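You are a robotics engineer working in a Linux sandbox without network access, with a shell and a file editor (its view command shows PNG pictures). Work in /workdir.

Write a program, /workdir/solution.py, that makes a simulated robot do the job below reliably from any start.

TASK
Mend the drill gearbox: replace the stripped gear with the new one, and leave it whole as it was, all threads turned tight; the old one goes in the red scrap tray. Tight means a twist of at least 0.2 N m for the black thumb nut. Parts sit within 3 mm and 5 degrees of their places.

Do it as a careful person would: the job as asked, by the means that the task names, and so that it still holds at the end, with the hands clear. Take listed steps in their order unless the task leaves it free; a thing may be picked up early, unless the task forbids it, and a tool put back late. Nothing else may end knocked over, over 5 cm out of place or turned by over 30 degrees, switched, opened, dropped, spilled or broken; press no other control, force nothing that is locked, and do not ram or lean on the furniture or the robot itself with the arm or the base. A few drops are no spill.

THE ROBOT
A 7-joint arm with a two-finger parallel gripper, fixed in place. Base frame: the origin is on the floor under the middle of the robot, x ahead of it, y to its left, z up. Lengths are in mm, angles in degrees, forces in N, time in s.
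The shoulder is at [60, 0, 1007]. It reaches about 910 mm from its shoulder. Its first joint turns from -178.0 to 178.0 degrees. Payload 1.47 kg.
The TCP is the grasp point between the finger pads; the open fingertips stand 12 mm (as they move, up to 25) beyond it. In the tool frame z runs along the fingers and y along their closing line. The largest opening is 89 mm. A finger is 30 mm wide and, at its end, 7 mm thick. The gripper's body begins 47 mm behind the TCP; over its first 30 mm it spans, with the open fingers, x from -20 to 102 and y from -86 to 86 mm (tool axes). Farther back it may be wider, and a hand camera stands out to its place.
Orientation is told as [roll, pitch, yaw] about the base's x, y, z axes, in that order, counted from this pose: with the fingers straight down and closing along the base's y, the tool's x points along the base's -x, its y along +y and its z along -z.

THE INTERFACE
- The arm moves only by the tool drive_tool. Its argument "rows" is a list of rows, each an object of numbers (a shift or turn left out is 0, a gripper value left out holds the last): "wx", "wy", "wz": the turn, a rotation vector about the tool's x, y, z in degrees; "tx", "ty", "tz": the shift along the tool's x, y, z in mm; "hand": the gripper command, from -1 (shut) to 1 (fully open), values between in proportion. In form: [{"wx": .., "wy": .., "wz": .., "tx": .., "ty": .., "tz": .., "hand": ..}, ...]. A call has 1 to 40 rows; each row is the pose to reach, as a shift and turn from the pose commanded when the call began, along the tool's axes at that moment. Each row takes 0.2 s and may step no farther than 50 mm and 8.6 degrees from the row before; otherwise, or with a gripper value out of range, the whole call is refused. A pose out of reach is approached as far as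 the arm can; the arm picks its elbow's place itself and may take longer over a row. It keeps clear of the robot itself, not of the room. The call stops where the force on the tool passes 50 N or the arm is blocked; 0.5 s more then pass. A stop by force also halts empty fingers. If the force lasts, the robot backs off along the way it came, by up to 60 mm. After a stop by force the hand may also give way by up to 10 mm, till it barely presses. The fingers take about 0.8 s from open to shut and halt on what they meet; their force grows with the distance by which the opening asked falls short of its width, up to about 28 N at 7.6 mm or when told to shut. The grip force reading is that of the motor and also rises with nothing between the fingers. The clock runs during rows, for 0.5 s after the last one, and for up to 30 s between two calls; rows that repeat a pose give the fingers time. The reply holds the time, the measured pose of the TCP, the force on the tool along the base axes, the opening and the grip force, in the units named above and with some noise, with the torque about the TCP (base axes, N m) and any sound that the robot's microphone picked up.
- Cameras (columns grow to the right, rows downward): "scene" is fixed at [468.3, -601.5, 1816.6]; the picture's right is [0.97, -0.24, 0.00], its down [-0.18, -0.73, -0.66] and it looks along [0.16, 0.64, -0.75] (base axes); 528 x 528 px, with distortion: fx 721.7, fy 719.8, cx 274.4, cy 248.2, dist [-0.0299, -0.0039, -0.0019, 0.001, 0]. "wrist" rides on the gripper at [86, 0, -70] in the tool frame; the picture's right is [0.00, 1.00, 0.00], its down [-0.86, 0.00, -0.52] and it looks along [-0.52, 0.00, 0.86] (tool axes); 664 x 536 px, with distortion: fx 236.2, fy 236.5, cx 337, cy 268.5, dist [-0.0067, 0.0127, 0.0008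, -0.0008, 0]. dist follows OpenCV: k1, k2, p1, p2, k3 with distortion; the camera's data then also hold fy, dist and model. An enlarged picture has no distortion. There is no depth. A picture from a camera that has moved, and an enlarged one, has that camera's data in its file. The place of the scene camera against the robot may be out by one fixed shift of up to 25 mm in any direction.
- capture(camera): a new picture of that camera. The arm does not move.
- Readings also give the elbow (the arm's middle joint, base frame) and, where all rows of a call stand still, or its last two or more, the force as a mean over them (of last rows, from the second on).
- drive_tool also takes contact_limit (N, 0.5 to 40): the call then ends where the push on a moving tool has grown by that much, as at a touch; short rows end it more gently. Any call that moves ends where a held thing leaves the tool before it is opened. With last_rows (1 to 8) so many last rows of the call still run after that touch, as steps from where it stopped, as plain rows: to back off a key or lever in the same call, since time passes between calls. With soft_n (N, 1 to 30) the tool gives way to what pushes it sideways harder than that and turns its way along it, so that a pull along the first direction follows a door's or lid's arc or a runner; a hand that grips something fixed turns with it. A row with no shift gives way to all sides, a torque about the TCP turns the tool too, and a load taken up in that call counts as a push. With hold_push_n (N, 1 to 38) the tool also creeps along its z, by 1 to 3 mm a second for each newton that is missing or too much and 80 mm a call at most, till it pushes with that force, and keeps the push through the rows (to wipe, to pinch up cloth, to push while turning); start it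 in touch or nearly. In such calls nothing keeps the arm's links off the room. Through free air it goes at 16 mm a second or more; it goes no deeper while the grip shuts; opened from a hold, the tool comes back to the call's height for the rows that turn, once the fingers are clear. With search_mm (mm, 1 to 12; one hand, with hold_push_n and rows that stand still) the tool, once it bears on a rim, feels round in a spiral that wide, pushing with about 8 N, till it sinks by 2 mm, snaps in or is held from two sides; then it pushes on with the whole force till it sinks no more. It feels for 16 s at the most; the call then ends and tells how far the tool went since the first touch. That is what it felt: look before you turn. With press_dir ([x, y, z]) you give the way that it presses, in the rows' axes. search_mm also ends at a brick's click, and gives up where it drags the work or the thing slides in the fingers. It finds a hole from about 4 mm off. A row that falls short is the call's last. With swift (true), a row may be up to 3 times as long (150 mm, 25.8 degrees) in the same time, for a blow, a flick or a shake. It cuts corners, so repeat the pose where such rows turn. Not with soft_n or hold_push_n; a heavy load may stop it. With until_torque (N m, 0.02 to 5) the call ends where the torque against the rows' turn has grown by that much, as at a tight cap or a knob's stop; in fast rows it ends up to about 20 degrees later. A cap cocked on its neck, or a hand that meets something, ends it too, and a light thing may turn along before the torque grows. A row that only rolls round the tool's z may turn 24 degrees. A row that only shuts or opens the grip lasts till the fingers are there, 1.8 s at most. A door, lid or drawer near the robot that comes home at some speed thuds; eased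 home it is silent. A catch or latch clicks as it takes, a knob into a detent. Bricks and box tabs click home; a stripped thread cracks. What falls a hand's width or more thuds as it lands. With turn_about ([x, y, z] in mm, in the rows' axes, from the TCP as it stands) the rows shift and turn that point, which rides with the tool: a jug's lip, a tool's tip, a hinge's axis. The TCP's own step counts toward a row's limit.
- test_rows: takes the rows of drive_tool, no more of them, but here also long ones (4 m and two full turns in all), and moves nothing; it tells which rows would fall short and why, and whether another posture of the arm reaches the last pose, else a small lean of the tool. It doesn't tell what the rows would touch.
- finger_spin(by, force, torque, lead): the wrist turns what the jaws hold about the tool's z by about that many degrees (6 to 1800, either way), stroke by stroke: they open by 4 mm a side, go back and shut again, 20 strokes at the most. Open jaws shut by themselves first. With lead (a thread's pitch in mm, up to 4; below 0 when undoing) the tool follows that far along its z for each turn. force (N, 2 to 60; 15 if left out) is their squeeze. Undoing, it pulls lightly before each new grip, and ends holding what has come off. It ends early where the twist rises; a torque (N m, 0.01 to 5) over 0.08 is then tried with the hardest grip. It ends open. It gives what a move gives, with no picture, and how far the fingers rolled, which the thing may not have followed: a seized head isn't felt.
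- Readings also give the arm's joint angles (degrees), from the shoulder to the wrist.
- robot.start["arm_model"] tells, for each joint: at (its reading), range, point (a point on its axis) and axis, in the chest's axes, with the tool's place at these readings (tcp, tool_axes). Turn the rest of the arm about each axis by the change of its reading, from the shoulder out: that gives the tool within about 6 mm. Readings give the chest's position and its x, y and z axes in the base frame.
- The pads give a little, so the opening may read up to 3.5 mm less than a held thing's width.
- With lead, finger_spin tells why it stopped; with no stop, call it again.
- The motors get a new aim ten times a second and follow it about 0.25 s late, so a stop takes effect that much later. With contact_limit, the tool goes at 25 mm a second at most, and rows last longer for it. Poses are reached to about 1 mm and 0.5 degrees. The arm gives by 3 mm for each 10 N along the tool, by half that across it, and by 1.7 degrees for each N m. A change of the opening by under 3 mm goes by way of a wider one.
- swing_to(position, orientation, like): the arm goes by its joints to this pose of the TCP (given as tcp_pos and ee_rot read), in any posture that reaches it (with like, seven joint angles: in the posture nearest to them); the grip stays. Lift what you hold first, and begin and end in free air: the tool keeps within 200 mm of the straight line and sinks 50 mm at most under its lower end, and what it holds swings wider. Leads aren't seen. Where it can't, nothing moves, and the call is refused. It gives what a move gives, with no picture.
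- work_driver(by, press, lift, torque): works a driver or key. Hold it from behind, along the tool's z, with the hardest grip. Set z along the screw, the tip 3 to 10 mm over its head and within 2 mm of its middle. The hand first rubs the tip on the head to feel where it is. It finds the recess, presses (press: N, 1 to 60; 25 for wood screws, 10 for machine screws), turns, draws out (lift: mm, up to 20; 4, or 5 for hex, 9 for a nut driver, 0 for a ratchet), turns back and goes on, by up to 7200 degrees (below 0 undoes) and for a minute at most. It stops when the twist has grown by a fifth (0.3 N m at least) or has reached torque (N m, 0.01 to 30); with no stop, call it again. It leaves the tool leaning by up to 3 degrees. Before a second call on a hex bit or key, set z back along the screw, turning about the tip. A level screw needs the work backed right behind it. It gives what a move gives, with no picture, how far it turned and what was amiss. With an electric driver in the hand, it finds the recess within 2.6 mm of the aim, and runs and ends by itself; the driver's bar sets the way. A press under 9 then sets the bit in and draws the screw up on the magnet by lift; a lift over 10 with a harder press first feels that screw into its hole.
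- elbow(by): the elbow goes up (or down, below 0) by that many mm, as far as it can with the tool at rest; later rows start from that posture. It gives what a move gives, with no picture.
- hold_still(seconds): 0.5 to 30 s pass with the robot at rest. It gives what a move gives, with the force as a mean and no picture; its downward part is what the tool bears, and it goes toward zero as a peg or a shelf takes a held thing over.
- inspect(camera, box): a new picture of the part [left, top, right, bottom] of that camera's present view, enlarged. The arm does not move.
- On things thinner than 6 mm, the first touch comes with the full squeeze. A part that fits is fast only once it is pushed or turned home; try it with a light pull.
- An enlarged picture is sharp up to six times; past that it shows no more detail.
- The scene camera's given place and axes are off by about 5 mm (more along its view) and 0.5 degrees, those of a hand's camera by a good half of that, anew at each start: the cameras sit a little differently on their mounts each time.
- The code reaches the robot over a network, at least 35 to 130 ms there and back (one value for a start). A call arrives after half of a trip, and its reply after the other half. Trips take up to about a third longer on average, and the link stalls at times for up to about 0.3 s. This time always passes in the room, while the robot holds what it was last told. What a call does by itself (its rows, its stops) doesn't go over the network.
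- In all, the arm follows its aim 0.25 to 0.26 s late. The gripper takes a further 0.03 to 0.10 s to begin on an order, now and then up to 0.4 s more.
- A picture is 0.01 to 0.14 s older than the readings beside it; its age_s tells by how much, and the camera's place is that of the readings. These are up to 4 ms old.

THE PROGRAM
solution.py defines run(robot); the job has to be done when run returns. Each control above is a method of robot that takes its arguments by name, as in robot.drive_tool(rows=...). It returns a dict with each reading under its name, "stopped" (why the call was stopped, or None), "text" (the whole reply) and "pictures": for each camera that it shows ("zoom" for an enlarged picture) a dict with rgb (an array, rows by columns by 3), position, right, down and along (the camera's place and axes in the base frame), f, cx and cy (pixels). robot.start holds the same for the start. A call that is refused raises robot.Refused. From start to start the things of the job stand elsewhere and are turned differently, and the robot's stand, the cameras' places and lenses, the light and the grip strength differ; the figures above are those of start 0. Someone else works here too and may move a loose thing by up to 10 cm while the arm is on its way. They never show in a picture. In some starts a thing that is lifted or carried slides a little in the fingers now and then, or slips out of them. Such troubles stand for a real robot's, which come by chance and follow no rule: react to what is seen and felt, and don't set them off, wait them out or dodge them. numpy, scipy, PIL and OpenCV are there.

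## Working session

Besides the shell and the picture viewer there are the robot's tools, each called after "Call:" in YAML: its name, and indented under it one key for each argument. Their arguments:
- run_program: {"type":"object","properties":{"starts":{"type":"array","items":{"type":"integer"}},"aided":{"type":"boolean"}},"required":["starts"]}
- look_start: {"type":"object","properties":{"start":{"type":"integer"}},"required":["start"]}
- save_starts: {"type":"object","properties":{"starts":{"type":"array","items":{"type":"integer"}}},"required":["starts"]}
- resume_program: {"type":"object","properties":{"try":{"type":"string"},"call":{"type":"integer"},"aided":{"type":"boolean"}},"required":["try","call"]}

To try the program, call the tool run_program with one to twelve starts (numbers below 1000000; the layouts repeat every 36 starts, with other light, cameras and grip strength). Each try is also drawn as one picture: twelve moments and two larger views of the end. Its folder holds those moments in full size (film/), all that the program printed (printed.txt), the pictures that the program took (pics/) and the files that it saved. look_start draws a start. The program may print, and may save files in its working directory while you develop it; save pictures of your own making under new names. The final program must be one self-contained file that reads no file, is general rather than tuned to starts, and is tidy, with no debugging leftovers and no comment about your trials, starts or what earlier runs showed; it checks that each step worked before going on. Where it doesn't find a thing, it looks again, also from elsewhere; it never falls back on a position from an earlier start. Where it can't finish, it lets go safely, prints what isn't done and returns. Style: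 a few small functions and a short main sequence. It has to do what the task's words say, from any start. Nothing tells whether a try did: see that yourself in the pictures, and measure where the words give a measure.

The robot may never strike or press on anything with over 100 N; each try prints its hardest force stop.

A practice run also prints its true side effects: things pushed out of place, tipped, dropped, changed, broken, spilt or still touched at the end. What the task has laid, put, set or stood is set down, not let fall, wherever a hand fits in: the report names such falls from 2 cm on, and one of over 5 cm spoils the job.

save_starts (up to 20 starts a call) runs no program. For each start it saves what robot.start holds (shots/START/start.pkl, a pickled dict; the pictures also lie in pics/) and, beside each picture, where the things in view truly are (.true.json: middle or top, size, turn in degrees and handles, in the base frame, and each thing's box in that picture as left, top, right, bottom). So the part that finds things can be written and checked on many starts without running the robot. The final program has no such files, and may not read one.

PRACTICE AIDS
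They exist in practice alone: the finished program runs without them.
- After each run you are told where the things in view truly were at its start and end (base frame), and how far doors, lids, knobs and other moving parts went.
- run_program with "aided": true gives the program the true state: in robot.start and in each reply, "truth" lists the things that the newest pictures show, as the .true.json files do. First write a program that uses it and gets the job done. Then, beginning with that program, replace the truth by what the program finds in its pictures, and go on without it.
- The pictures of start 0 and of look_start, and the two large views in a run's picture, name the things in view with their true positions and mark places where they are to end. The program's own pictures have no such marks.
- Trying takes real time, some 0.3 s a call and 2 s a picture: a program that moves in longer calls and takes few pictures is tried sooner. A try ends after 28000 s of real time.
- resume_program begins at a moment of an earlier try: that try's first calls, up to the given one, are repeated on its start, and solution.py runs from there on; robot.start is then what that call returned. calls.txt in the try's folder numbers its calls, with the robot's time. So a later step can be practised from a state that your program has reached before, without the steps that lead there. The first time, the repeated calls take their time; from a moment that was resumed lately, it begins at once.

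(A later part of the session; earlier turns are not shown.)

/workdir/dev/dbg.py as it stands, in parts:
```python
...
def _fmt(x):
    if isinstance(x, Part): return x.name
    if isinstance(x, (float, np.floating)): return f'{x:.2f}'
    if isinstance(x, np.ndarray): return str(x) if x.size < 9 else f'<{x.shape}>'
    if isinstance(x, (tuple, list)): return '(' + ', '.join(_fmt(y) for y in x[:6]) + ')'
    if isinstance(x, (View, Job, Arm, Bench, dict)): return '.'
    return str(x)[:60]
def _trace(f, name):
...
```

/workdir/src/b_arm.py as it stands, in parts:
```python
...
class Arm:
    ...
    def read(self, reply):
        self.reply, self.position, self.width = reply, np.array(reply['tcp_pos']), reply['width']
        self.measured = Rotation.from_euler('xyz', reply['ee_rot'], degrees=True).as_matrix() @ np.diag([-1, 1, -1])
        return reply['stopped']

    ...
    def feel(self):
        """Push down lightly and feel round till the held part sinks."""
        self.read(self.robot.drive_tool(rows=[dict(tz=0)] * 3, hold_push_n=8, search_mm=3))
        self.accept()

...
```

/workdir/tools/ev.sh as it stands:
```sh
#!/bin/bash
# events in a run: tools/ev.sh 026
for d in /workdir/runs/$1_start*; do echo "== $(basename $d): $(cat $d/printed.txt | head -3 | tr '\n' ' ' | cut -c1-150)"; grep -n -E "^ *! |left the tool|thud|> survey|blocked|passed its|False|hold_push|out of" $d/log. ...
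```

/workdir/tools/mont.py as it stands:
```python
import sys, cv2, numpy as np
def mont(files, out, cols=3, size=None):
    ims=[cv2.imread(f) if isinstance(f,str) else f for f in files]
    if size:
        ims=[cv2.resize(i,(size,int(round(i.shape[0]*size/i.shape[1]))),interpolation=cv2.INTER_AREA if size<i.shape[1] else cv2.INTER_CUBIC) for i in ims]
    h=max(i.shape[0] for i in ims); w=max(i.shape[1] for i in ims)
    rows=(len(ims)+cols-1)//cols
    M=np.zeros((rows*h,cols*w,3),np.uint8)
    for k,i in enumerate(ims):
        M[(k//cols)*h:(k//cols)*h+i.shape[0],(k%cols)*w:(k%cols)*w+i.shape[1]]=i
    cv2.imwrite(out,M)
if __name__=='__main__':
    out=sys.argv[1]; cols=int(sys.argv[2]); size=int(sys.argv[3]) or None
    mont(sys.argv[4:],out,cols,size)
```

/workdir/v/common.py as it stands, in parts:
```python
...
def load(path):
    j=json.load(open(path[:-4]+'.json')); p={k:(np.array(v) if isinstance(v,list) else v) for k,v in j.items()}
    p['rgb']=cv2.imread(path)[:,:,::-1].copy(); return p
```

Call:
run_program:
  starts: [14,16,17,18,19,36,37,38,39,40,41,42]
  aided: true

```text
start 14: the program ran to its end; ended at 309 s after 174 calls; force stops 0; side effects: none; picture: runs/026_start14/film.png
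truly, at the start (base frame, mm): new gear middle [708.0, -54.0, 754.0], turned -164.0 degrees; gearbox cover middle [665.0, 130.0, 858.0], turned -90.0 degrees; black thumb nut middle [665.0, 191.0, 875.0], turned -90.0 degrees; black thumb nut middle [665.0, 69.0, 875.0], turned -90.0 degrees; scrap top [565.0, -50.0, 744.0], turned -87.0 degrees; dry cell middle [590.0, -210.0, 765.0], turned -65.0 degrees; lamp head middle [575.0, -300.0, 758.0], turned 90.0 degrees; reflector middle [545.0, -390.0, 748.0], turned 90.0 degrees; dry cell middle [680.0, -205.0, 765.0], turned -90.0 degrees
truly, at the end (base frame, mm): new gear middle [708.0, -54.0, 754.0], turned -164.0 degrees; gearbox cover middle [672.0, 132.0, 858.0], turned -82.0 degrees; black thumb nut middle [638.0, 285.0, 747.0], turned -124.0 degrees; black thumb nut middle [541.0, 66.0, 747.0], turned -31.0 degrees; scrap top [565.0, -50.0, 744.0], turned -87.0 degrees; lamp head middle [575.0, -300.0, 758.0], turned 90.0 degrees; dry cell middle [590.0, -210.0, 765.0], turned -65.0 degrees; reflector middle [545.0, -390.0, 748.0], turned 90.0 degrees; dry cell middle [680.0, -205.0, 765.0], turned -90.0 degrees; red scrap tray middle [565.0, -50.0, 752.0], turned -87.0 degrees; lamp handle middle [730.0, -290.0, 794.0], turned -78.0 degrees; lamp globe middle [725.0, -525.0, 774.0], turned 90.0 degrees
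EXC Stuck('the cover was not found') call 174

start 16: the program ran to its end; ended at 596 s after 332 calls; force stops 0; side effects: none; picture: runs/026_start16/film.png
truly, at the start (base frame, mm): new gear middle [719.0, 33.0, 754.0], turned 102.0 degrees; gearbox cover middle [665.0, 180.0, 858.0], turned -90.0 degrees; black thumb nut middle [665.0, 241.0, 875.0], turned -90.0 degrees; black thumb nut middle [665.0, 119.0, 875.0], turned -90.0 degrees; scrap top [565.0, 0.0, 744.0], turned -87.0 degrees
truly, at the end (base frame, mm): gearbox cover middle [665.0, 179.0, 858.0], turned -90.0 degrees; black thumb nut middle [665.0, 241.0, 875.0], turned -108.0 degrees; black thumb nut middle [665.0, 119.0, 875.0], turned 102.0 degrees; stripped gear middle [563.0, 1.0, 758.0], turned -180.0 degrees; scrap top [566.0, 0.0, 744.0], turned -87.0 degrees; red scrap tray middle [566.0, 0.0, 752.0], turned -87.0 degrees; dry cell middle [590.0, -160.0, 765.0], turned -65.0 degrees

start 17: the program ran to its end; ended at 582 s after 330 calls; force stops 0; side effects: none; picture: runs/026_start17/film.png
truly, at the start (base frame, mm): new gear middle [778.0, 16.0, 754.0], turned -48.0 degrees; gearbox cover middle [665.0, 130.0, 858.0], turned -90.0 degrees; black thumb nut middle [665.0, 191.0, 875.0], turned -90.0 degrees; black thumb nut middle [665.0, 69.0, 875.0], turned -90.0 degrees; scrap top [565.0, -50.0, 744.0], turned -87.0 degrees; red scrap tray middle [565.0, -50.0, 752.0], turned -87.0 degrees; dry cell middle [590.0, -210.0, 765.0], turned -65.0 degrees; dry cell middle [680.0, -205.0, 765.0], turned -90.0 degrees; lamp head middle [575.0, -300.0, 758.0], turned 90.0 degrees; lamp handle middle [730.0, -290.0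, 794.0], turned -78.0 degrees
truly, at the end (base frame, mm): gearbox cover middle [665.0, 129.0, 858.0], turned -90.0 degrees; black thumb nut middle [665.0, 191.0, 875.0], turned -94.0 degrees; black thumb nut middle [665.0, 69.0, 875.0], turned -137.0 degrees; stripped gear middle [562.0, -50.0, 758.0], turned 174.0 degrees; scrap top [565.0, -50.0, 744.0], turned -87.0 degrees; red scrap tray middle [565.0, -50.0, 752.0], turned -87.0 degrees; dry cell middle [590.0, -210.0, 765.0], turned -65.0 degrees

start 18: the program ran to its end; ended at 652 s after 358 calls; force stops 0; side effects: none; picture: runs/026_start18/film.png
truly, at the start (base frame, mm): new gear middle [652.0, 91.0, 754.0], turned -151.0 degrees; gearbox cover middle [565.0, 80.0, 858.0], turned -90.0 degrees; black thumb nut middle [565.0, 141.0, 875.0], turned -90.0 degrees; black thumb nut middle [565.0, 19.0, 875.0], turned -90.0 degrees; scrap top [465.0, -100.0, 744.0], turned -87.0 degrees
truly, at the end (base frame, mm): gearbox cover middle [565.0, 80.0, 858.0], turned -90.0 degrees; black thumb nut middle [565.0, 141.0, 875.0], turned -89.0 degrees; black thumb nut middle [565.0, 19.0, 875.0], turned -154.0 degrees; stripped gear middle [463.0, -98.0, 758.0], turned 166.0 degrees; scrap top [466.0, -100.0, 744.0], turned -87.0 degrees; red scrap tray middle [466.0, -100.0, 752.0], turned -87.0 degrees; gearbox leaflet middle [833.0, 105.0, 873.0], turned -99.0 degrees; dry cell middle [490.0, -260.0, 765.0], turned -65.0 degrees

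start 19: the program ran to its end; ended at 603 s after 327 calls; force stops 0; side effects: none; picture: runs/026_start19/film.png
truly, at the start (base frame, mm): new gear middle [623.0, -107.0, 754.0], turned -4.0 degrees; gearbox cover middle [565.0, 80.0, 858.0], turned -90.0 degrees; black thumb nut middle [565.0, 141.0, 875.0], turned -90.0 degrees; black thumb nut middle [565.0, 19.0, 875.0], turned -90.0 degrees; scrap top [465.0, -100.0, 744.0], turned -87.0 degrees; red scrap tray middle [465.0, -100.0, 752.0], turned -87.0 degrees; dry cell middle [490.0, -260.0, 765.0], turned -65.0 degrees; dry cell middle [580.0, -255.0, 765.0], turned -90.0 degrees
truly, at the end (base frame, mm): gearbox cover middle [566.0, 80.0, 858.0], turned -90.0 degrees; black thumb nut middle [565.0, 141.0, 875.0], turned -106.0 degrees; black thumb nut middle [565.0, 19.0, 875.0], turned -149.0 degrees; stripped gear middle [463.0, -100.0, 758.0], turned 166.0 degrees; scrap top [465.0, -100.0, 744.0], turned -87.0 degrees; red scrap tray middle [465.0, -100.0, 752.0], turned -87.0 degrees; dry cell middle [490.0, -260.0, 765.0], turned -65.0 degrees

start 36: the program ran to its end; ended at 681 s after 369 calls; force stops 0; side effects: none; picture: runs/026_start36/film.png
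truly, at the start (base frame, mm): new gear middle [606.0, 314.0, 754.0], turned -102.0 degrees; gearbox cover middle [715.0, 180.0, 858.0], turned -90.0 degrees; black thumb nut middle [715.0, 241.0, 875.0], turned -90.0 degrees; black thumb nut middle [715.0, 119.0, 875.0], turned -90.0 degrees; scrap top [615.0, 0.0, 744.0], turned -87.0 degrees; red scrap tray middle [615.0, 0.0, 752.0], turned -87.0 degrees
truly, at the end (base frame, mm): gearbox cover middle [714.0, 179.0, 858.0], turned -90.0 degrees; black thumb nut middle [715.0, 241.0, 875.0], turned -77.0 degrees; black thumb nut middle [715.0, 119.0, 875.0], turned 98.0 degrees; stripped gear middle [613.0, 0.0, 758.0], turned 180.0 degrees; scrap top [615.0, 0.0, 744.0], turned -87.0 degrees; red scrap tray middle [615.0, 0.0, 752.0], turned -87.0 degrees; gearbox leaflet middle [943.0, 119.0, 873.0], turned -73.0 degrees; dry cell middle [640.0, -160.0, 765.0], turned -65.0 degrees

start 37: the program ran to its end; ended at 635 s after 351 calls; force stops 0; side effects: none; picture: runs/026_start37/film.png
truly, at the start (base frame, mm): new gear middle [854.0, 97.0, 754.0], turned -167.0 degrees; gearbox cover middle [715.0, 130.0, 858.0], turned -90.0 degrees; black thumb nut middle [715.0, 191.0, 875.0], turned -90.0 degrees; black thumb nut middle [715.0, 69.0, 875.0], turned -90.0 degrees; scrap top [615.0, -50.0, 744.0], turned -87.0 degrees; dry cell middle [640.0, -210.0, 765.0], turned -65.0 degrees; red scrap tray middle [615.0, -50.0, 752.0], turned -87.0 degrees; lamp head middle [625.0, -300.0, 758.0], turned 90.0 degrees; reflector middle [595.0, -390.0, 748.0], turned 90.0 degrees
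truly, at the end (base frame, mm): gearbox cover middle [715.0, 129.0, 858.0], turned -90.0 degrees; black thumb nut middle [715.0, 191.0, 875.0], turned -113.0 degrees; black thumb nut middle [715.0, 69.0, 875.0], turned 103.0 degrees; stripped gear middle [614.0, -50.0, 758.0], turned 174.0 degrees; scrap top [615.0, -50.0, 744.0], turned -87.0 degrees; red scrap tray middle [615.0, -50.0, 752.0], turned -87.0 degrees; dry cell middle [640.0, -210.0, 765.0], turned -65.0 degrees

start 38: the program ran to its end; ended at 535 s after 303 calls; force stops 0; side effects: none; picture: runs/026_start38/film.png
truly, at the start (base frame, mm): new gear middle [670.0, 58.0, 754.0], turned -96.0 degrees; gearbox cover middle [665.0, 230.0, 858.0], turned -90.0 degrees; black thumb nut middle [665.0, 291.0, 875.0], turned -90.0 degrees; black thumb nut middle [665.0, 169.0, 875.0], turned -90.0 degrees; scrap top [565.0, 50.0, 744.0], turned -87.0 degrees
truly, at the end (base frame, mm): new gear middle [665.0, 246.0, 832.0], turned -23.0 degrees; double gear middle [726.0, 29.0, 759.0], turned 160.0 degrees; nylon bush middle [539.0, 257.0, 746.0], turned -122.0 degrees; gearbox cover middle [557.0, 375.0, 768.0], turned -83.0 degrees; black thumb nut middle [629.0, 383.0, 747.0], turned -140.0 degrees; black thumb nut middle [550.0, 166.0, 747.0], turned -71.0 degrees; stripped gear middle [563.0, 50.0, 758.0], turned -174.0 degrees; scrap top [565.0, 50.0, 744.0], turned -87.0 degrees; dry cell middle [590.0, -110.0, 765.0], turned -65.0 degrees; lamp head middle [575.0, -200.0, 758.0], turned 90.0 degrees; dry cell middle [680.0, -105.0, 765.0], turned -90.0 degrees; lamp handle middle [730.0, -190.0, 794.0], turned -78.0 degrees; reflector middle [545.0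, -290.0, 748.0], turned 90.0 degrees; red scrap tray middle [565.0, 50.0, 752.0], turned -87.0 degrees; gearbox leaflet middle [858.0, 173.0, 873.0], turned -79.0 degrees
EXC Stuck('the double gear was not found') call 303

start 39: the program ran to its end; ended at 630 s after 347 calls; force stops 0; side effects: none; picture: runs/026_start39/film.png
truly, at the start (base frame, mm): new gear middle [732.0, 18.0, 754.0], turned -97.0 degrees; gearbox cover middle [665.0, 230.0, 858.0], turned -90.0 degrees; black thumb nut middle [665.0, 291.0, 875.0], turned -90.0 degrees; black thumb nut middle [665.0, 169.0, 875.0], turned -90.0 degrees; scrap top [565.0, 50.0, 744.0], turned -87.0 degrees; dry cell middle [590.0, -110.0, 765.0], turned -65.0 degrees; lamp head middle [575.0, -200.0, 758.0], turned 90.0 degrees; reflector middle [545.0, -290.0, 748.0], turned 90.0 degrees
truly, at the end (base frame, mm): gearbox cover middle [665.0, 230.0, 858.0], turned -90.0 degrees; black thumb nut middle [665.0, 291.0, 875.0], turned -112.0 degrees; black thumb nut middle [665.0, 169.0, 875.0], turned -114.0 degrees; stripped gear middle [563.0, 50.0, 758.0], turned -175.0 degrees; scrap top [565.0, 50.0, 744.0], turned -87.0 degrees; red scrap tray middle [565.0, 50.0, 752.0], turned -87.0 degrees; dry cell middle [590.0, -110.0, 765.0], turned -65.0 degrees

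start 40: the program ran to its end; ended at 619 s after 330 calls; force stops 0; side effects: none; picture: runs/026_start40/film.png
truly, at the start (base frame, mm): new gear middle [639.0, -121.0, 754.0], turned -17.0 degrees; gearbox cover middle [615.0, 80.0, 858.0], turned -90.0 degrees; black thumb nut middle [615.0, 141.0, 875.0], turned -90.0 degrees; black thumb nut middle [615.0, 19.0, 875.0], turned -90.0 degrees; scrap top [515.0, -100.0, 744.0], turned -87.0 degrees
truly, at the end (base frame, mm): gearbox cover middle [615.0, 80.0, 858.0], turned -90.0 degrees; black thumb nut middle [615.0, 141.0, 875.0], turned -117.0 degrees; black thumb nut middle [615.0, 19.0, 875.0], turned -142.0 degrees; stripped gear middle [513.0, -100.0, 758.0], turned 168.0 degrees; scrap top [515.0, -100.0, 744.0], turned -87.0 degrees; red scrap tray middle [515.0, -100.0, 752.0], turned -87.0 degrees; gearbox leaflet middle [811.0, 59.0, 873.0], turned -89.0 degrees; dry cell middle [540.0, -260.0, 765.0], turned -65.0 degrees

start 41: the program ran to its end; ended at 632 s after 353 calls; force stops 0; side effects: none; picture: runs/026_start41/film.png
truly, at the start (base frame, mm): new gear middle [637.0, 8.0, 754.0], turned -66.0 degrees; gearbox cover middle [615.0, 180.0, 858.0], turned -90.0 degrees; black thumb nut middle [615.0, 241.0, 875.0], turned -90.0 degrees; black thumb nut middle [615.0, 119.0, 875.0], turned -90.0 degrees; scrap top [515.0, 0.0, 744.0], turned -87.0 degrees; red scrap tray middle [515.0, 0.0, 752.0], turned -87.0 degrees
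truly, at the end (base frame, mm): gearbox cover middle [615.0, 181.0, 858.0], turned -90.0 degrees; black thumb nut middle [615.0, 241.0, 875.0], turned -87.0 degrees; black thumb nut middle [615.0, 119.0, 875.0], turned -152.0 degrees; stripped gear middle [512.0, 1.0, 758.0], turned 180.0 degrees; scrap top [515.0, 0.0, 744.0], turned -87.0 degrees; red scrap tray middle [515.0, 0.0, 752.0], turned -87.0 degrees; gearbox leaflet middle [852.0, 182.0, 873.0], turned -78.0 degrees; dry cell middle [540.0, -160.0, 765.0], turned -65.0 degrees

start 42: the program ran to its end; ended at 588 s after 328 calls; force stops 0; side effects: none; picture: runs/026_start42/film.png
truly, at the start (base frame, mm): new gear middle [496.0, 461.0, 754.0], turned 122.0 degrees; gearbox cover middle [415.0, 530.0, 858.0], turned -90.0 degrees; black thumb nut middle [415.0, 591.0, 875.0], turned -90.0 degrees; black thumb nut middle [415.0, 469.0, 875.0], turned -90.0 degrees; scrap top [418.0, 296.0, 744.0], turned -152.0 degrees; dry cell middle [430.0, 195.0, 765.0], turned -90.0 degrees; dry cell middle [340.0, 190.0, 765.0], turned -65.0 degrees; lamp handle middle [480.0, 110.0, 794.0], turned -78.0 degrees; red scrap tray middle [418.0, 296.0, 752.0], turned -152.0 degrees; lamp head middle [325.0, 100.0, 758.0], turned 90.0 degrees; reflector middle [295.0, 10.0, 748.0], turned 90.0 degrees
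truly, at the end (base frame, mm): gearbox cover middle [416.0, 529.0, 858.0], turned -90.0 degrees; black thumb nut middle [415.0, 591.0, 875.0], turned -114.0 degrees; black thumb nut middle [415.0, 469.0, 875.0], turned -147.0 degrees; stripped gear middle [414.0, 297.0, 758.0], turned -137.0 degrees; scrap top [418.0, 296.0, 744.0], turned -152.0 degrees; red scrap tray middle [418.0, 296.0, 752.0], turned -152.0 degrees; gearbox leaflet middle [666.0, 553.0, 873.0], turned -89.0 degrees; dry cell middle [340.0, 190.0, 765.0], turned -65.0 degrees
```

```bash
cd /workdir; tools/ev.sh 026 170 12
```

```text
== 026_start14: EXC Stuck('the cover was not found') call 174 
105:> remove (., cover, <bound method Job.take_out of <<run_path>.Job object at 0x7f, <bound method Job.park of <<run_path>.Job object at 0x7fa1d7) 
120: #105 drive 5 t 217.4 p [647.7, 149.7, 944.3] F [0.2, 2.3, 0.7] Tz 0.05 w 0.2 q [40, -63] stopped in row 3: the held thing left the tool
121: ! lower Dropped()
122: ! park Dropped()
130: < seated False
132: > survey (.) 
149: < pick False
159: < pick False
169: < pick False
170: > survey (.) 
186: < pick False
196: < pick False
== 026_start16: 
105:> remove (., cover, <bound method Job.take_out of <<run_path>.Job object at 0x7f, <bound method Job.park of <<run_path>.Job object at 0x7f5758) 
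135:> remove (., bush, <bound method Job.take_out of <<run_path>.Job object at 0x7f, <bound method Job.park of <<run_path>.Job object at 0x7f5758) 
154:> remove (., double gear, <bound method Job.take_out of <<run_path>.Job object at 0x7f, <bound method Job.park of <<run_path>.Job object at 0x7f5758) 
174:> remove (., stripped gear, <bound method Job.take_out of <<run_path>.Job object at 0x7f, <bound method Job.scrap of <<run_path>.Job object at 0x7f575) 
== 026_start17: 
101:> remove (., cover, <bound method Job.take_out of <<run_path>.Job object at 0x7f, <bound method Job.park of <<run_path>.Job object at 0x7f1016) 
131:> remove (., bush, <bound method Job.take_out of <<run_path>.Job object at 0x7f, <bound method Job.park of <<run_path>.Job object at 0x7f1016) 
150:> remove (., double gear, <bound method Job.take_out of <<run_path>.Job object at 0x7f, <bound method Job.park of <<run_path>.Job object at 0x7f1016) 
170:> remove (., stripped gear, <bound method Job.take_out of <<run_path>.Job object at 0x7f, <bound method Job.scrap of <<run_path>.Job object at 0x7f101) 
== 026_start18: 
101:> remove (., cover, <bound method Job.take_out of <<run_path>.Job object at 0x7f, <bound method Job.park of <<run_path>.Job object at 0x7fd7aa) 
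131:> remove (., bush, <bound method Job.take_out of <<run_path>.Job object at 0x7f, <bound method Job.park of <<run_path>.Job object at 0x7fd7aa) 
150:> remove (., double gear, <bound method Job.take_out of <<run_path>.Job object at 0x7f, <bound method Job.park of <<run_path>.Job object at 0x7fd7aa) 
170:> remove (., stripped gear, <bound method Job.take_out of <<run_path>.Job object at 0x7f, <bound method Job.scrap of <<run_path>.Job object at 0x7fd7a) 
410: #258 drive 3 {'hold_push_n': 8, 'search_mm': 3} t 412.2 p [564.6, 19.7, 900.3] F [-0.5, 0.2, 0.5] Tz -0.01 w 25.9 q [40, -112] stopped in row 3: it sank and bears ag
480: #304 drive 3 {'hold_push_n': 8, 'search_mm': 3} t 519.7 p [565.2, 141.2, 903.3] F [-0.2, -0.9, 0.4] Tz 0.0 w 25.3 q [38, -110] stopped in row 3: it sank and bears ag
482: < insert False
== 026_start19: 
100:> remove (., cover, <bound method Job.take_out of <<run_path>.Job object at 0x7f, <bound method Job.park of <<run_path>.Job object at 0x7f799d) 
130:> remove (., bush, <bound method Job.take_out of <<run_path>.Job object at 0x7f, <bound method Job.park of <<run_path>.Job object at 0x7f799d) 
149:> remove (., double gear, <bound method Job.take_out of <<run_path>.Job object at 0x7f, <bound method Job.park of <<run_path>.Job object at 0x7f799d) 
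169:> remove (., stripped gear, <bound method Job.take_out of <<run_path>.Job object at 0x7f, <bound method Job.scrap of <<run_path>.Job object at 0x7f799) 
== 026_start36: 
105:> remove (., cover, <bound method Job.take_out of <<run_path>.Job object at 0x7f, <bound method Job.park of <<run_path>.Job object at 0x7f8752) 
135:> remove (., bush, <bound method Job.take_out of <<run_path>.Job object at 0x7f, <bound method Job.park of <<run_path>.Job object at 0x7f8752) 
154:> remove (., double gear, <bound method Job.take_out of <<run_path>.Job object at 0x7f, <bound method Job.park of <<run_path>.Job object at 0x7f8752) 
174:> remove (., stripped gear, <bound method Job.take_out of <<run_path>.Job object at 0x7f, <bound method Job.scrap of <<run_path>.Job object at 0x7f875) 
223: < grip False
224: < pick False
225: > survey (.) 
426: < pick False
427: > survey (.) 
== 026_start37: 
105:> remove (., cover, <bound method Job.take_out of <<run_path>.Job object at 0x7f, <bound method Job.park of <<run_path>.Job object at 0x7f7c9b) 
135:> remove (., bush, <bound method Job.take_out of <<run_path>.Job object at 0x7f, <bound method Job.park of <<run_path>.Job object at 0x7f7c9b) 
154:> remove (., double gear, <bound method Job.take_out of <<run_path>.Job object at 0x7f, <bound method Job.park of <<run_path>.Job object at 0x7f7c9b) 
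174:> remove (., stripped gear, <bound method Job.take_out of <<run_path>.Job object at 0x7f, <bound method Job.scrap of <<run_path>.Job object at 0x7f7c9) 
== 026_start38: EXC Stuck('the double gear was not found') call 303 
101:> remove (., cover, <bound method Job.take_out of <<run_path>.Job object at 0x7f, <bound method Job.park of <<run_path>.Job object at 0x7f8a29) 
131:> remove (., bush, <bound method Job.take_out of <<run_path>.Job object at 0x7f, <bound method Job.park of <<run_path>.Job object at 0x7f8a29) 
150:> remove (., double gear, <bound method Job.take_out of <<run_path>.Job object at 0x7f, <bound method Job.park of <<run_path>.Job object at 0x7f8a29) 
170:> remove (., stripped gear, <bound method Job.take_out of <<run_path>.Job object at 0x7f, <bound method Job.scrap of <<run_path>.Job object at 0x7f8a2) 
221: #161 drive 7 t 295.6 p [670.8, 58.1, 945.1] F [0.6, -0.4, 0.4] Tz -0.01 w 0.0 q [12, -26] stopped in row 7: the held thing left the tool
222: ! insert Dropped()
224: > survey (.) 
309: #211 drive 3 {'hold_push_n': 8, 'search_mm': 3} t 365.3 p [664.4, 210.2, 869.3] F [1.6, -0.5, 0.5] Tz 0.01 w 14.6 q [21, -63] stopped in row 3: it sank and bears aga
312: #214 drive 3 {'hold_push_n': 8, 'search_mm': 3} t 374.8 p [665.4, 211.0, 869.2] F [-0.8, 0.0, -0.4] Tz 0.01 w 14.6 q [20, -63] stopped in row 3: it sank and bears ag
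315: #217 drive 3 {'hold_push_n': 8, 'search_mm': 3} t 382.6 p [664.3, 210.1, 869.1] F [1.2, 0.4, -0.1] Tz -0.02 w 14.6 q [21, -63] stopped in row 3: it sank and bears ag
318: #220 drive 3 {'hold_push_n': 8, 'search_mm': 3} t 392.0 p [665.4, 210.7, 868.8] F [-0.1, 0.3, 1.1] Tz 0.03 w 14.6 q [21, -68] stopped in row 3: it sank and bears aga
321: #223 drive 3 {'hold_push_n': 8, 'search_mm': 3} t 400.3 p [664.3, 210.1, 868.5] F [-0.6, 1.0, 0.4] Tz 0.02 w 14.6 q [19, -58] stopped in row 3: it sank and bears aga
== 026_start39: 
101:> remove (., cover, <bound method Job.take_out of <<run_path>.Job object at 0x7f, <bound method Job.park of <<run_path>.Job object at 0x7fedcb) 
131:> remove (., bush, <bound method Job.take_out of <<run_path>.Job object at 0x7f, <bound method Job.park of <<run_path>.Job object at 0x7fedcb) 
150:> remove (., double gear, <bound method Job.take_out of <<run_path>.Job object at 0x7f, <bound method Job.park of <<run_path>.Job object at 0x7fedcb) 
170:> remove (., stripped gear, <bound method Job.take_out of <<run_path>.Job object at 0x7f, <bound method Job.scrap of <<run_path>.Job object at 0x7fedc) 
393: < pick False
394: > survey (.) 
== 026_start40: 
101:> remove (., cover, <bound method Job.take_out of <<run_path>.Job object at 0x7f, <bound method Job.park of <<run_path>.Job object at 0x7fd988) 
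131:> remove (., bush, <bound method Job.take_out of <<run_path>.Job object at 0x7f, <bound method Job.park of <<run_path>.Job object at 0x7fd988) 
150:> remove (., double gear, <bound method Job.take_out of <<run_path>.Job object at 0x7f, <bound method Job.park of <<run_path>.Job object at 0x7fd988) 
170:> remove (., stripped gear, <bound method Job.take_out of <<run_path>.Job object at 0x7f, <bound method Job.scrap of <<run_path>.Job object at 0x7fd98) 
== 026_start41: 
105:> remove (., cover, <bound method Job.take_out of <<run_path>.Job object at 0x7f, <bound method Job.park of <<run_path>.Job object at 0x7fda04) 
135:> remove (., bush, <bound method Job.take_out of <<run_path>.Job object at 0x7f, <bound method Job.park of <<run_path>.Job object at 0x7fda04) 
154:> remove (., double gear, <bound method Job.take_out of <<run_path>.Job object at 0x7f, <bound method Job.park of <<run_path>.Job object at 0x7fda04) 
174:> remove (., stripped gear, <bound method Job.take_out of <<run_path>.Job object at 0x7f, <bound method Job.scrap of <<run_path>.Job object at 0x7fda0) 
397: < pick False
398: > survey (.) 
416: < pick False
== 026_start42: 
101:> remove (., cover, <bound method Job.take_out of <<run_path>.Job object at 0x7f, <bound method Job.park of <<run_path>.Job object at 0x7f3be9) 
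131:> remove (., bush, <bound method Job.take_out of <<run_path>.Job object at 0x7f, <bound method Job.park of <<run_path>.Job object at 0x7f3be9) 
150:> remove (., double gear, <bound method Job.take_out of <<run_path>.Job object at 0x7f, <bound method Job.park of <<run_path>.Job object at 0x7f3be9) 
170:> remove (., stripped gear, <bound method Job.take_out of <<run_path>.Job object at 0x7f, <bound method Job.scrap of <<run_path>.Job object at 0x7f3be) 
```

```bash
cd /workdir && sed -i 's/|out of"/|out of reach"/' tools/ev.sh && sed -i 's/    return str(x)\[:60\]/    return getattr(x, "__name__", str(x)[:60])/' dev/dbg.py
cat > tools/lg.sh <<'EOF'
#!/bin/bash
# tools/lg.sh try from to [name] : compact log, truth only for the named thing
python3 - "$@" <<'PY'
import sys,re
t,a,b=sys.argv[1:4]; name=sys.argv[4] if len(sys.argv)>4 else 'zzz'
for l in open(f'/workdir/runs/{t}/log.txt').read().split('\n')[int(a)-1:int(b)]:
    if re.search(r'#\d+ (inspect|capture)',l): l=l.split('[')[0]+' '.join(x for x in re.findall(r"\('[^)]*\)",l) if name in x)
    if re.search(r'best_pose|> approach|< see|> see',l): continue
    l=re.sub(r'; the commanded.*|stopped in row|: the force on the tool.*| Tz \S+','',l); l=re.sub(r'(?<=\S)  +',' ',l)
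    print(l[:190])
PY
EOF
chmod +x tools/lg.sh; tools/lg.sh 026_start38 300 375 double; echo ====; tools/lg.sh 026_start18 472 484 thumb; echo ===; tools/lg.sh 026_start36 418 427 thumb; echo; tools/lg.sh 026_start39 385 394 thumb; echo; tools/lg.sh 026_start41 388 397 thumb; tools/lg.sh 026_start41 406 417 thumb
```

```text
    < pick True
  > insert (., double gear, 90.05, 0.00) 
    #204 drive 7 t 350.3 p [509.9, 211.3, 945.0] r [0.0, 0.1, -140.1] F [0.4, -0.4, -1.2] w 14.6 q [19, -13] 
    #205 drive 7 t 352.3 p [664.3, 213.5, 944.6] r [-0.1, 0.1, -89.9] F [0.8, 0.5, -1.6] w 14.6 q [22, -64] 
    #206 drive 2 t 353.3 p [663.8, 211.0, 917.1] r [-0.1, 0.0, -90.1] F [0.1, -0.2, -1.3] w 14.6 q [21, -63] 
    #208 inspect ('double gear', [664.0, 213.0, 889.0], -67.0, 0)
    = rings (., [663.69 212.52 908.08], (3.25, 8), 4) -> ([663.37 213. 908.08], 0.88)
    #209 drive 1 t 355.2 p [664.4, 210.2, 918.4] r [-0.1, 0.0, -90.1] F [0.5, 0.2, -1.4] w 14.6 q [21, -64] 
    #210 drive 14 {'contact_limit': 8} t 358.7 p [664.6, 211.0, 869.4] r [-0.1, 0.1, -90.1] F [0.1, 0.4, 0.7] w 14.6 q [20, -63] 14
    #211 drive 3 {'hold_push_n': 8, 'search_mm': 3} t 365.3 p [664.4, 210.2, 869.3] r [0.7, 0.6, -89.7] F [1.6, -0.5, 0.5] w 14.6 q [21, -63] 3: it sank and bears again, or is held from two 
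    #212 drive 1 t 366.1 p [664.6, 210.2, 869.5] r [0.2, 0.3, -89.7] F [1.2, 0.7, -1.1] w 14.6 q [21, -63] 
    #213 drive 2 {'contact_limit': 8} t 367.0 p [664.7, 210.4, 869.3] r [0.3, 0.1, -90.1] F [-2.7, 1.1, 5.7] w 14.6 q [20, -63] 
    #214 drive 3 {'hold_push_n': 8, 'search_mm': 3} t 374.8 p [665.4, 211.0, 869.2] r [-0.2, -0.2, -90.3] F [-0.8, 0.0, -0.4] w 14.6 q [20, -63] 3: it sank and bears again, or is held from t
    #215 drive 1 t 375.6 p [665.5, 211.0, 869.2] r [-0.2, -0.2, -89.7] F [-0.5, 0.2, 0.6] w 14.6 q [20, -63] 
    #216 drive 2 {'contact_limit': 8} t 376.8 p [665.3, 210.9, 869.2] r [-0.2, -0.2, -89.7] F [-1.1, 0.1, -0.1] w 14.6 q [20, -63] 2
    #217 drive 3 {'hold_push_n': 8, 'search_mm': 3} t 382.6 p [664.3, 210.1, 869.1] r [1.0, 0.7, -89.7] F [1.2, 0.4, -0.1] w 14.6 q [21, -63] 3: it sank and bears again, or is held from two 
    #218 drive 1 t 383.3 p [664.8, 210.3, 869.6] r [0.1, 0.1, -84.1] F [1.5, 1.4, -0.4] w 14.6 q [21, -68] 
    #219 drive 2 {'contact_limit': 8} t 384.7 p [665.1, 210.2, 869.1] r [-0.1, 0.0, -84.2] F [-0.5, -0.1, 0.6] w 14.6 q [21, -68] 2
    #220 drive 3 {'hold_push_n': 8, 'search_mm': 3} t 392.0 p [665.4, 210.7, 868.8] r [-0.5, -0.3, -84.3] F [-0.1, 0.3, 1.1] w 14.6 q [21, -68] 3: it sank and bears again, or is held from tw
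    #221 drive 2 t 393.0 p [665.4, 210.7, 868.8] r [-0.2, -0.1, -96.1] F [-4.1, -1.9, 1.7] w 14.6 q [19, -57] 
    #222 drive 2 {'contact_limit': 8} t 394.2 p [665.3, 210.7, 868.8] r [-0.1, 0.0, -96.1] F [-1.4, -0.2, 0.2] w 14.6 q [19, -57] 2
    #223 drive 3 {'hold_push_n': 8, 'search_mm': 3} t 400.3 p [664.3, 210.1, 868.5] r [0.7, 0.8, -95.8] F [-0.6, 1.0, 0.4] w 14.6 q [19, -58] 3: it sank and bears again, or is held from two 
    #224 drive 3 t 401.6 p [664.5, 210.6, 869.8] r [0.2, 0.1, -77.8] F [2.9, 0.4, -0.5] w 14.6 q [22, -74] 
    #225 drive 2 {'contact_limit': 8} t 402.6 p [664.7, 210.5, 868.7] r [0.2, -0.1, -77.8] F [0.2, 0.3, 4.9] w 14.6 q [22, -74] 
    #226 drive 3 {'hold_push_n': 8, 'search_mm': 3} t 410.4 p [665.6, 211.1, 868.5] r [-0.4, -0.5, -78.2] F [-0.3, -0.1, 0.7] w 14.6 q [22, -74] 3: it sank and bears again, or is held from t
    #227 drive 4 t 411.7 p [665.1, 210.8, 868.4] r [-0.2, -0.2, -102.2] F [-4.6, -2.3, 0.3] w 14.6 q [18, -52] 
    #228 drive 2 {'contact_limit': 8} t 412.7 p [665.1, 210.9, 868.4] r [0.0, -0.2, -102.3] F [-6.8, -3.0, 6.8] w 14.6 q [18, -52] 
    #229 drive 3 {'hold_push_n': 8, 'search_mm': 3} t 429.4 p [664.4, 211.3, 867.6] r [1.4, 0.3, -103.2] F [-7.0, -12.4, 10.1] w 14.6 q [17, -50] 
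    #230 drive 6 t 431.4 p [662.6, 219.5, 909.1] r [0.0, 0.8, -102.6] F [-0.1, 0.8, -0.6] w 14.6 q [18, -51] 
  < insert False
  > park (., double gear) 
    > lower (., double gear, [727.99 13.79 778.38], -43.82, 0) 
      #231 drive 2 t 432.7 p [662.0, 219.9, 939.9] r [0.0, 0.8, -102.5] F [0.5, 0.7, -1.6] w 14.6 q [19, -52] 
      #232 drive 17 t 436.7 p [727.5, 22.9, 938.2] r [-0.8, -0.3, 137.0] F [0.4, -0.4, -1.8] w 14.6 q [-5, 43] 
      #233 drive 3 t 438.0 p [728.3, 25.1, 841.0] r [-0.7, -0.3, 137.1] F [-0.4, -0.4, -1.3] w 14.6 q [-5, 42] 
      #234 drive 15 {'contact_limit': 4} t 441.1 p [727.9, 26.0, 790.5] r [-0.7, -0.3, 137.1] F [0.0, -1.3, 0.2] w 14.6 q [-4, 42] 13
      #235 drive 1 t 442.1 p [727.8, 26.0, 790.4] r [-0.7, -0.3, 137.1] F [0.7, -0.5, -0.1] w 28.1 q [-4, 42] 
    < lower True
  > fetch (., double gear) 
    > pick (., double gear, [727.99 13.79 778.38]) 
      < approach (27.00, [727.99 13.79 787.88], -43.82, 0)
      #236 drive 7 t 444.2 p [728.3, 24.1, 945.1] r [-0.7, -0.2, 137.1] F [-0.5, 0.2, 0.8] w 28.1 q [-5, 43] 
      #237 drive 1 t 445.0 p [729.0, 23.0, 945.1] r [-0.7, -0.3, 137.1] F [0.1, -0.4, -0.3] w 28.1 q [-5, 43] 
      #238 drive 1 t 445.8 p [729.0, 23.1, 945.1] r [-0.7, -0.3, 137.1] F [-0.2, 0.4, 0.5] w 28.1 q [-5, 43] 
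        #240 inspect ('double gear', [726.0, 29.0, 759.0], 160.0, 0)
        = rings (., [727.99 13.79 778.38], (3.25, 8), 12) -> ([731.81 19.23 778.38], 0.38)
    < pick False
    > survey (.) 
      #241 drive 7 t 449.0 p [662.6, 206.4, 1027.7] r [-0.3, -0.6, 90.9] F [-0.6, 1.2, 0.2] w 28.1 q [-10, 105] 
      #243 capture ('double gear', [726.0, 29.0, 759.0], 160.0, 0)
      #244 drive 13 t 453.4 p [663.0, 236.1, 1027.7] r [-0.6, -0.1, -179.2] F [-0.2, 0.5, 0.4] w 28.1 q [4, 22] 
      #246 capture ('double gear', [726.0, 29.0, 759.0], 160.0, 0)
      #247 drive 13 t 457.6 p [662.4, 266.6, 1027.7] r [0.1, 1.0, -89.1] F [0.4, 0.9, 0.0] w 28.1 q [18, -63] 
      #249 capture ('double gear', [726.0, 29.0, 759.0], 160.0, 0)
    > pick (., double gear, [727.99 13.79 778.38]) 
      < approach (27.59, [727.99 13.79 787.88], -43.82, 0)
      #250 drive 18 t 463.2 p [729.2, 22.1, 945.1] r [-0.6, -0.4, 137.0] F [0.6, 0.5, -0.1] w 28.1 q [-6, 42] 
      #251 drive 1 t 464.0 p [729.3, 22.2, 945.5] r [-0.6, -0.4, 137.0] F [0.4, 0.8, -0.1] w 28.1 q [-6, 42] 
        #253 inspect ('double gear', [726.0, 29.0, 759.0], 160.0, 0)
        = rings (., [727.99 13.79 778.38], (3.25, 8), 12) -> ([731.43 19.27 778.38], 0.40)
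    < pick False
    > pick (., double gear, [ 566.15 -163.35 778.38]) 
      < approach (0.00, [ 566.15 -163.35 787.88], -17.89, 0)
      #254 drive 6 t 466.9 p [568.7, -155.2, 941.5] r [-0.9, 0.2, 163.2] F [-0.4, 0.4, -0.2] w 28.1 q [-8, -2] 
      #255 drive 1 t 467.7 p [569.4, -156.0, 941.9] r [-0.8, 0.2, 163.0] F [0.1, -0.4, -0.6] w 28.1 q [-9, -2] 
        #257 inspect ('double gear', [726.0, 29.0, 759.0], 160.0, 0)
====
  > insert (., thumb nut, 135.62, 6) 
    #297 drive 8 t 505.9 p [591.0, 233.2, 945.7] r [0.1, -0.2, -96.3] F [0.3, -0.5, 0.7] w 25.3 q [33, -51] 
    #298 drive 7 t 507.9 p [565.4, 140.1, 944.8] r [0.0, -0.1, -44.4] F [0.3, -0.4, -0.7] w 25.3 q [40, -113] 
    #299 drive 3 t 509.0 p [564.3, 140.8, 913.6] r [-0.1, -0.1, -44.5] F [0.3, 0.2, 0.1] w 25.3 q [39, -111] 
    #301 inspect ('black thumb ', [564.0, 141.0, 892.0], -90.0, 1) ('black thumb ', [565.0, 19.0, 875.0], -154.0, 0)
    = rings (., [563.99 141.2 903.07], (3.25, 12.50), 4) -> ([561.4 143.24 903.07], 0.61)
    #302 drive 1 t 510.9 p [567.7, 138.8, 914.2] r [0.0, -0.1, -44.6] F [-0.3, 0.8, -0.4] w 25.3 q [39, -111] 
    #303 drive 5 {'contact_limit': 8} t 512.4 p [567.6, 138.5, 909.4] r [0.0, -0.1, -44.6] F [-0.4, 0.2, 0.1] w 25.3 q [39, -111] 5
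    #304 drive 3 {'hold_push_n': 8, 'search_mm': 3} t 519.7 p [565.2, 141.2, 903.3] r [-0.4, -0.2, -44.5] F [-0.2, -0.9, 0.4] w 25.3 q [38, -110] 3: it sank and bears again, or is held from 
    #305 drive 1 t 520.5 p [566.0, 141.7, 912.7] r [0.1, -0.2, -44.4] F [0.8, 0.6, 1.5] w 25.3 q [39, -111] 
  < insert False
  > park (., thumb nut) 
===
      #265 drive 1 t 454.3 p [724.6, 26.0, 945.0] r [-0.2, -0.1, -177.5] F [0.4, 0.0, 0.6] w 36.2 q [0, 0] 
        #267 inspect ('black thumb ', [600.0, 197.0, 747.0], -71.0, 0) ('black thumb ', [725.0, 27.0, 747.0], -71.0, 0)
        = rings (., [723.93 26.93 755.5 ], (3.25, 12.50), 12) -> ([724.7 26.7 755.5], 0.79)
      < approach (0.00, [724.7 26.7 767. ], 2.30, 0)
    < pick False
    > survey (.) 

      < approach (24.59, [702.56 76.56 766.69], -68.21, 0)
      #242 drive 1 t 404.4 p [702.1, 76.7, 945.0] r [0.1, -0.1, 111.8] F [-0.8, -0.3, 0.1] w 35.4 q [-12, 71] 
      #243 drive 4 t 405.8 p [701.6, 76.9, 818.0] r [0.1, -0.1, 111.8] F [-0.3, -0.3, -0.1] w 35.4 q [-11, 70] 
        #245 inspect ('black thumb ', [629.0, 383.0, 747.0], -139.0, 0) ('black thumb ', [681.0, -7.0, 747.0], 77.0, 0)
        = rings (., [702.56 76.56 755.19], (3.25, 12.50), 4) -> ([701.59 80.99 755.19], 0.01)
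    < pick False
    > survey (.) 

      < approach (18.00, [497.56 117.72 766.41], 150.06, 0)
      #246 drive 1 t 405.3 p [497.7, 118.2, 944.9] r [-0.1, -0.2, -30.0] F [0.0, -0.1, 0.5] w 36.5 q [101, -125] 
      #247 drive 4 t 406.7 p [498.4, 118.1, 817.2] r [-0.2, -0.1, -30.0] F [0.2, 1.3, 0.8] w 36.5 q [62, -113] 
        #249 inspect ('black thumb ', [615.0, 334.0, 747.0], -142.0, 0) ('black thumb ', [439.0, 109.0, 747.0], 167.0, 0)
        = rings (., [497.56 117.72 754.91], (3.25, 12.50), 4) -> ([498.38 115.88 754.91], 0.01)
    < pick False
      #260 capture ('black thumb ', [615.0, 334.0, 747.0], -142.0, 0) ('black thumb ', [439.0, 109.0, 747.0], 167.0, 0)
    > pick (., thumb nut, [ 623.09 -206.66 754.91]) 
      < approach (0.00, [ 623.09 -206.66 766.41], -20.15, 0)
      #261 drive 15 t 431.3 p [623.0, -206.1, 944.8] r [0.1, -0.2, 159.7] F [-0.7, 0.0, 0.2] w 36.5 q [106, -26] 
      #262 drive 1 t 432.0 p [623.2, -206.0, 945.2] r [0.1, -0.1, 159.8] F [-0.3, -0.4, -0.4] w 36.5 q [106, -26] 
        #264 inspect ('black thumb ', [615.0, 334.0, 747.0], -142.0, 0) ('black thumb ', [439.0, 109.0, 747.0], 167.0, 0)
        = rings (., [ 623.09 -206.66 754.91], (3.25, 12.50), 12) -> ([ 633.74 -195.36 754.91], 0.01)
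    < pick False
    > pick (., thumb nut, [431.61 105.66 754.91]) 
```

```bash
cd /workdir
python3 - <<'EOF'
import pickle,glob,re,numpy as np
c=pickle.load(open('/workdir/runs/026_start38/calls.pkl','rb'))
print(c[228][2]['text'][-420:]); print(c[228][2]['stopped'])
for d in sorted(glob.glob('/workdir/runs/02[56]_start*')):
    c=pickle.load(open(d+'/calls.pkl','rb'))
    el=[(r['elbow'][2],r['joint angles'][2],i) for i,(n,k,r) in enumerate(c) if 'elbow' in r]
    L=open(d+'/log.txt').read().split('\n')
    rooms=[re.search(r'-> \(([\d.]+)',L[i+1]).group(1) for i,l in enumerate(L) if '> park' in l and 'best_pose' in L[i+1]]
    inh=[]
    for i,l in enumerate(L):
        if '> insert' in l:
            for m in L[i+1:i+8]:
                if '= rings' in m:
                    n=[float(x) for x in re.findall(r'-?\d+\.?\d*',m)]; inh.append(f'{np.hypot(n[0]-n[6],n[1]-n[7]):.1f}/{n[9]:.2f}'); break
    print(d[-11:],'elbow',min(el),'rooms',' '.join(r[:-3] for r in rooms),'| inhand',' '.join(inh))
EOF
tools/lg.sh 026_start14 105 131 cove; python3 tools/mont.py view/m.png 3 530 $(ls runs/026_start14/pics/*.png | sed -n '16,18p')
```

```text
4, 10.1]
mean force: [-0.52, -0.45, 6.45]
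wrist_torque: [-0.15, 0.28, 0.0]
width: 14.6
grasp_force: 26.7
joint angles: [7.0, 38.9, 17.2, 80.4, -12.9, 61.2, -50.2]
elbow: [280.8, 43.7, 1200.0]
joints allow a turn about the tool's z of: [250.0, -140.0]
the tool went since the first touch: [-0.7, 0.6, -0.8]
chest position: [-0.3, -0.3, 1007.0]
chest axes: [[1.0, 0.0, 0.0004], [0.0, 1.0, 0.0004], [-0.0004, -0.0004, 1.0]]
None
025_start10 elbow (1174.7, 4.6, 148) rooms 24 24 27 23 25 | inhand 0.2/0.96
025_start11 elbow (1153.9, 17.1, 90) rooms 23 24 25 24 27 | inhand 0.5/0.94
025_start12 elbow (1136.8, 4.2, 118) rooms 24 23 24 27 24 | inhand 1.2/0.91
025_start13 elbow (1123.3, 8.4, 181) rooms 23 27 25 23 25 | inhand 
025_start15 elbow (1068.2, -0.3, 150) rooms 24 24 24 24 24 | inhand 0.6/0.95 0.5/0.87 0.3/0.83 0.2/0.95 0.3/0.71 0.4/0.67
/025_start2 elbow (1111.7, 23.0, 90) rooms 27 24 24 24 27 | inhand 0.6/0.95
/025_start3 elbow (1112.4, 21.1, 89) rooms 24 24 24 24 23 | inhand 0.1/0.95
/025_start4 elbow (1162.8, 33.0, 91) rooms 27 24 24 24 24 | inhand 0.5/0.96
/025_start5 elbow (1141.7, 32.4, 95) rooms 24 24 27 24 24 | inhand 0.4/0.95
/025_start7 elbow (1075.1, -4.9, 161) rooms 24 23 25 24 25 25 | inhand 0.4/0.95
/025_start8 elbow (1157.9, 15.2, 102) rooms 24 24 23 24 25 | inhand 0.0/0.95
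/025_start9 elbow (1106.4, 28.5, 94) rooms 24 24 24 24 24 | inhand 0.7/0.94
026_start14 elbow (1141.8, 36.6, 94) rooms 27 23 24 | inhand 
026_start16 elbow (1112.1, 24.4, 295) rooms 24 24 24 24 25 | inhand 1.2/0.96 0.5/0.89 0.3/0.84 0.4/0.94 0.7/0.73 0.3/0.74
026_start17 elbow (1060.7, -1.4, 158) rooms 27 23 24 23 25 | inhand 0.1/0.94 0.3/0.84 0.2/0.81 0.2/0.94 0.3/0.72 0.2/0.71
026_start18 elbow (1199.5, 19.2, 158) rooms 24 24 24 27 27 24 | inhand 0.3/0.93 0.5/0.88 0.5/0.83 0.6/0.94 0.5/0.73 3.3/0.61 0.7/0.70
026_start19 elbow (1190.0, 11.2, 201) rooms 24 24 24 24 24 | inhand 0.8/0.90 0.4/0.84 0.4/0.79 0.3/0.95 0.2/0.72 0.4/0.71
026_start36 elbow (1122.6, 18.0, 85) rooms 24 24 14 27 25 | inhand 0.4/0.86 0.2/0.85 0.3/0.80 0.3/0.94 0.4/0.74 0.1/0.57
026_start37 elbow (1058.0, 3.1, 162) rooms 23 24 24 24 27 24 | inhand 0.5/0.90 0.6/0.87 0.3/0.82 0.5/0.93 1.0/0.56 0.1/0.57
026_start38 elbow (1111.8, 24.9, 90) rooms 27 24 25 25 22 25 | inhand 0.6/0.92 0.6/0.88
026_start39 elbow (1114.3, 16.9, 90) rooms 25 24 25 30 24 | inhand 0.2/0.94 0.1/0.86 0.7/0.81 0.6/0.93 0.3/0.74 0.1/0.72
026_start40 elbow (1153.7, 39.1, 90) rooms 27 24 24 24 24 | inhand 0.8/0.96 0.6/0.88 0.6/0.85 0.7/0.94 0.5/0.73 0.5/0.62
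026_start41 elbow (1110.0, 126.6, 318) rooms 24 24 27 24 24 | inhand 0.4/0.91 0.4/0.87 0.2/0.83 0.2/0.94 0.5/0.71 0.6/0.72
026_start42 elbow (1108.9, 32.9, 291) rooms 25 26 12 24 24 | inhand 0.0/0.94 0.8/0.86 0.5/0.74 0.1/0.94 0.4/0.64 0.6/0.74
> remove (., cover, <bound method Job.take_out of <<run_path>.Job object at 0x7f, <bound method Job.park of <<run_path>.Job object at 0x7fa1d7) 
  > take_out (., cover) 
    #97 drive 8 t 205.1 p [635.4, 287.0, 945.7] r [0.0, 0.0, -78.6] F [-0.6, -0.1, 0.4] w 35.8 q [41, -62] 
    #98 drive 4 t 206.5 p [663.1, 132.9, 940.8] r [0.2, 0.0, -89.5] F [-0.9, 0.9, -0.7] w 35.8 q [40, -65] 
    #99 drive 1 t 208.1 p [663.8, 131.6, 941.3] r [0.2, -0.1, -89.6] F [-0.8, 1.4, 0.8] w 88.8 q [40, -65] 
    > grip (., cover, [664.91 130.66 866.67], 90.28) 
      #100 drive 2 t 209.1 p [664.6, 131.5, 901.0] r [0.2, -0.1, -89.6] F [0.6, -1.2, -0.6] w 88.8 q [39, -64] 
      #101 drive 8 {'contact_limit': 6} t 211.3 p [665.8, 130.9, 866.5] r [0.2, -0.1, -89.6] F [-0.6, -1.0, -0.2] w 88.8 q [38, -63] 
      #102 drive 1 t 213.0 p [665.6, 131.1, 866.5] r [0.1, -0.1, -89.7] F [-0.2, 0.4, -0.1] w 69.9 q [38, -63] 
    < grip True
    #103 drive 5 t 214.7 p [663.9, 132.1, 905.0] r [0.1, -0.1, -89.7] F [0.4, -0.8, -2.7] w 69.9 q [39, -64] 
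  > park (., cover) 
    > lower (., cover, [547.25 265.09 796.87], 88.55, 0) 
      #104 drive 2 t 216.4 p [663.6, 131.8, 945.3] r [0.1, -0.1, -89.6] F [0.1, -0.3, -0.1] w 60.6 q [39, -65] 
      #105 drive 5 t 217.4 p [647.7, 149.7, 944.3] r [0.0, 0.1, -90.0] F [0.2, 2.3, 0.7] w 0.2 q [40, -63] 3: the held thing left the tool
    ! lower Dropped()
  ! park Dropped()
  #106 drive 1 t 218.2 p [648.3, 147.1, 946.8] r [0.0, -0.1, -90.2] F [-0.6, 0.0, 0.6] w 0.2 q [40, -63] 
  #107 drive 1 t 219.2 p [667.0, 126.8, 946.6] r [0.1, -0.1, -89.9] F [0.8, 0.3, -0.9] w 0.2 q [38, -66] 
  #108 drive 1 t 220.8 p [666.7, 127.1, 946.4] r [0.0, -0.1, -89.9] F [0.4, -0.4, -0.3] w 88.8 q [38, -66] 
  > seated (., cover) 
      #110 inspect ('gearbox cove', [672.0, 132.0, 858.0], -82.0, 0)
      = rings (., [664.91 130.66 886.67], (4, 7), 4) -> ([669.1 133.39 886.67], 0.29)
  < seated False
  > fetch (., cover) 
```

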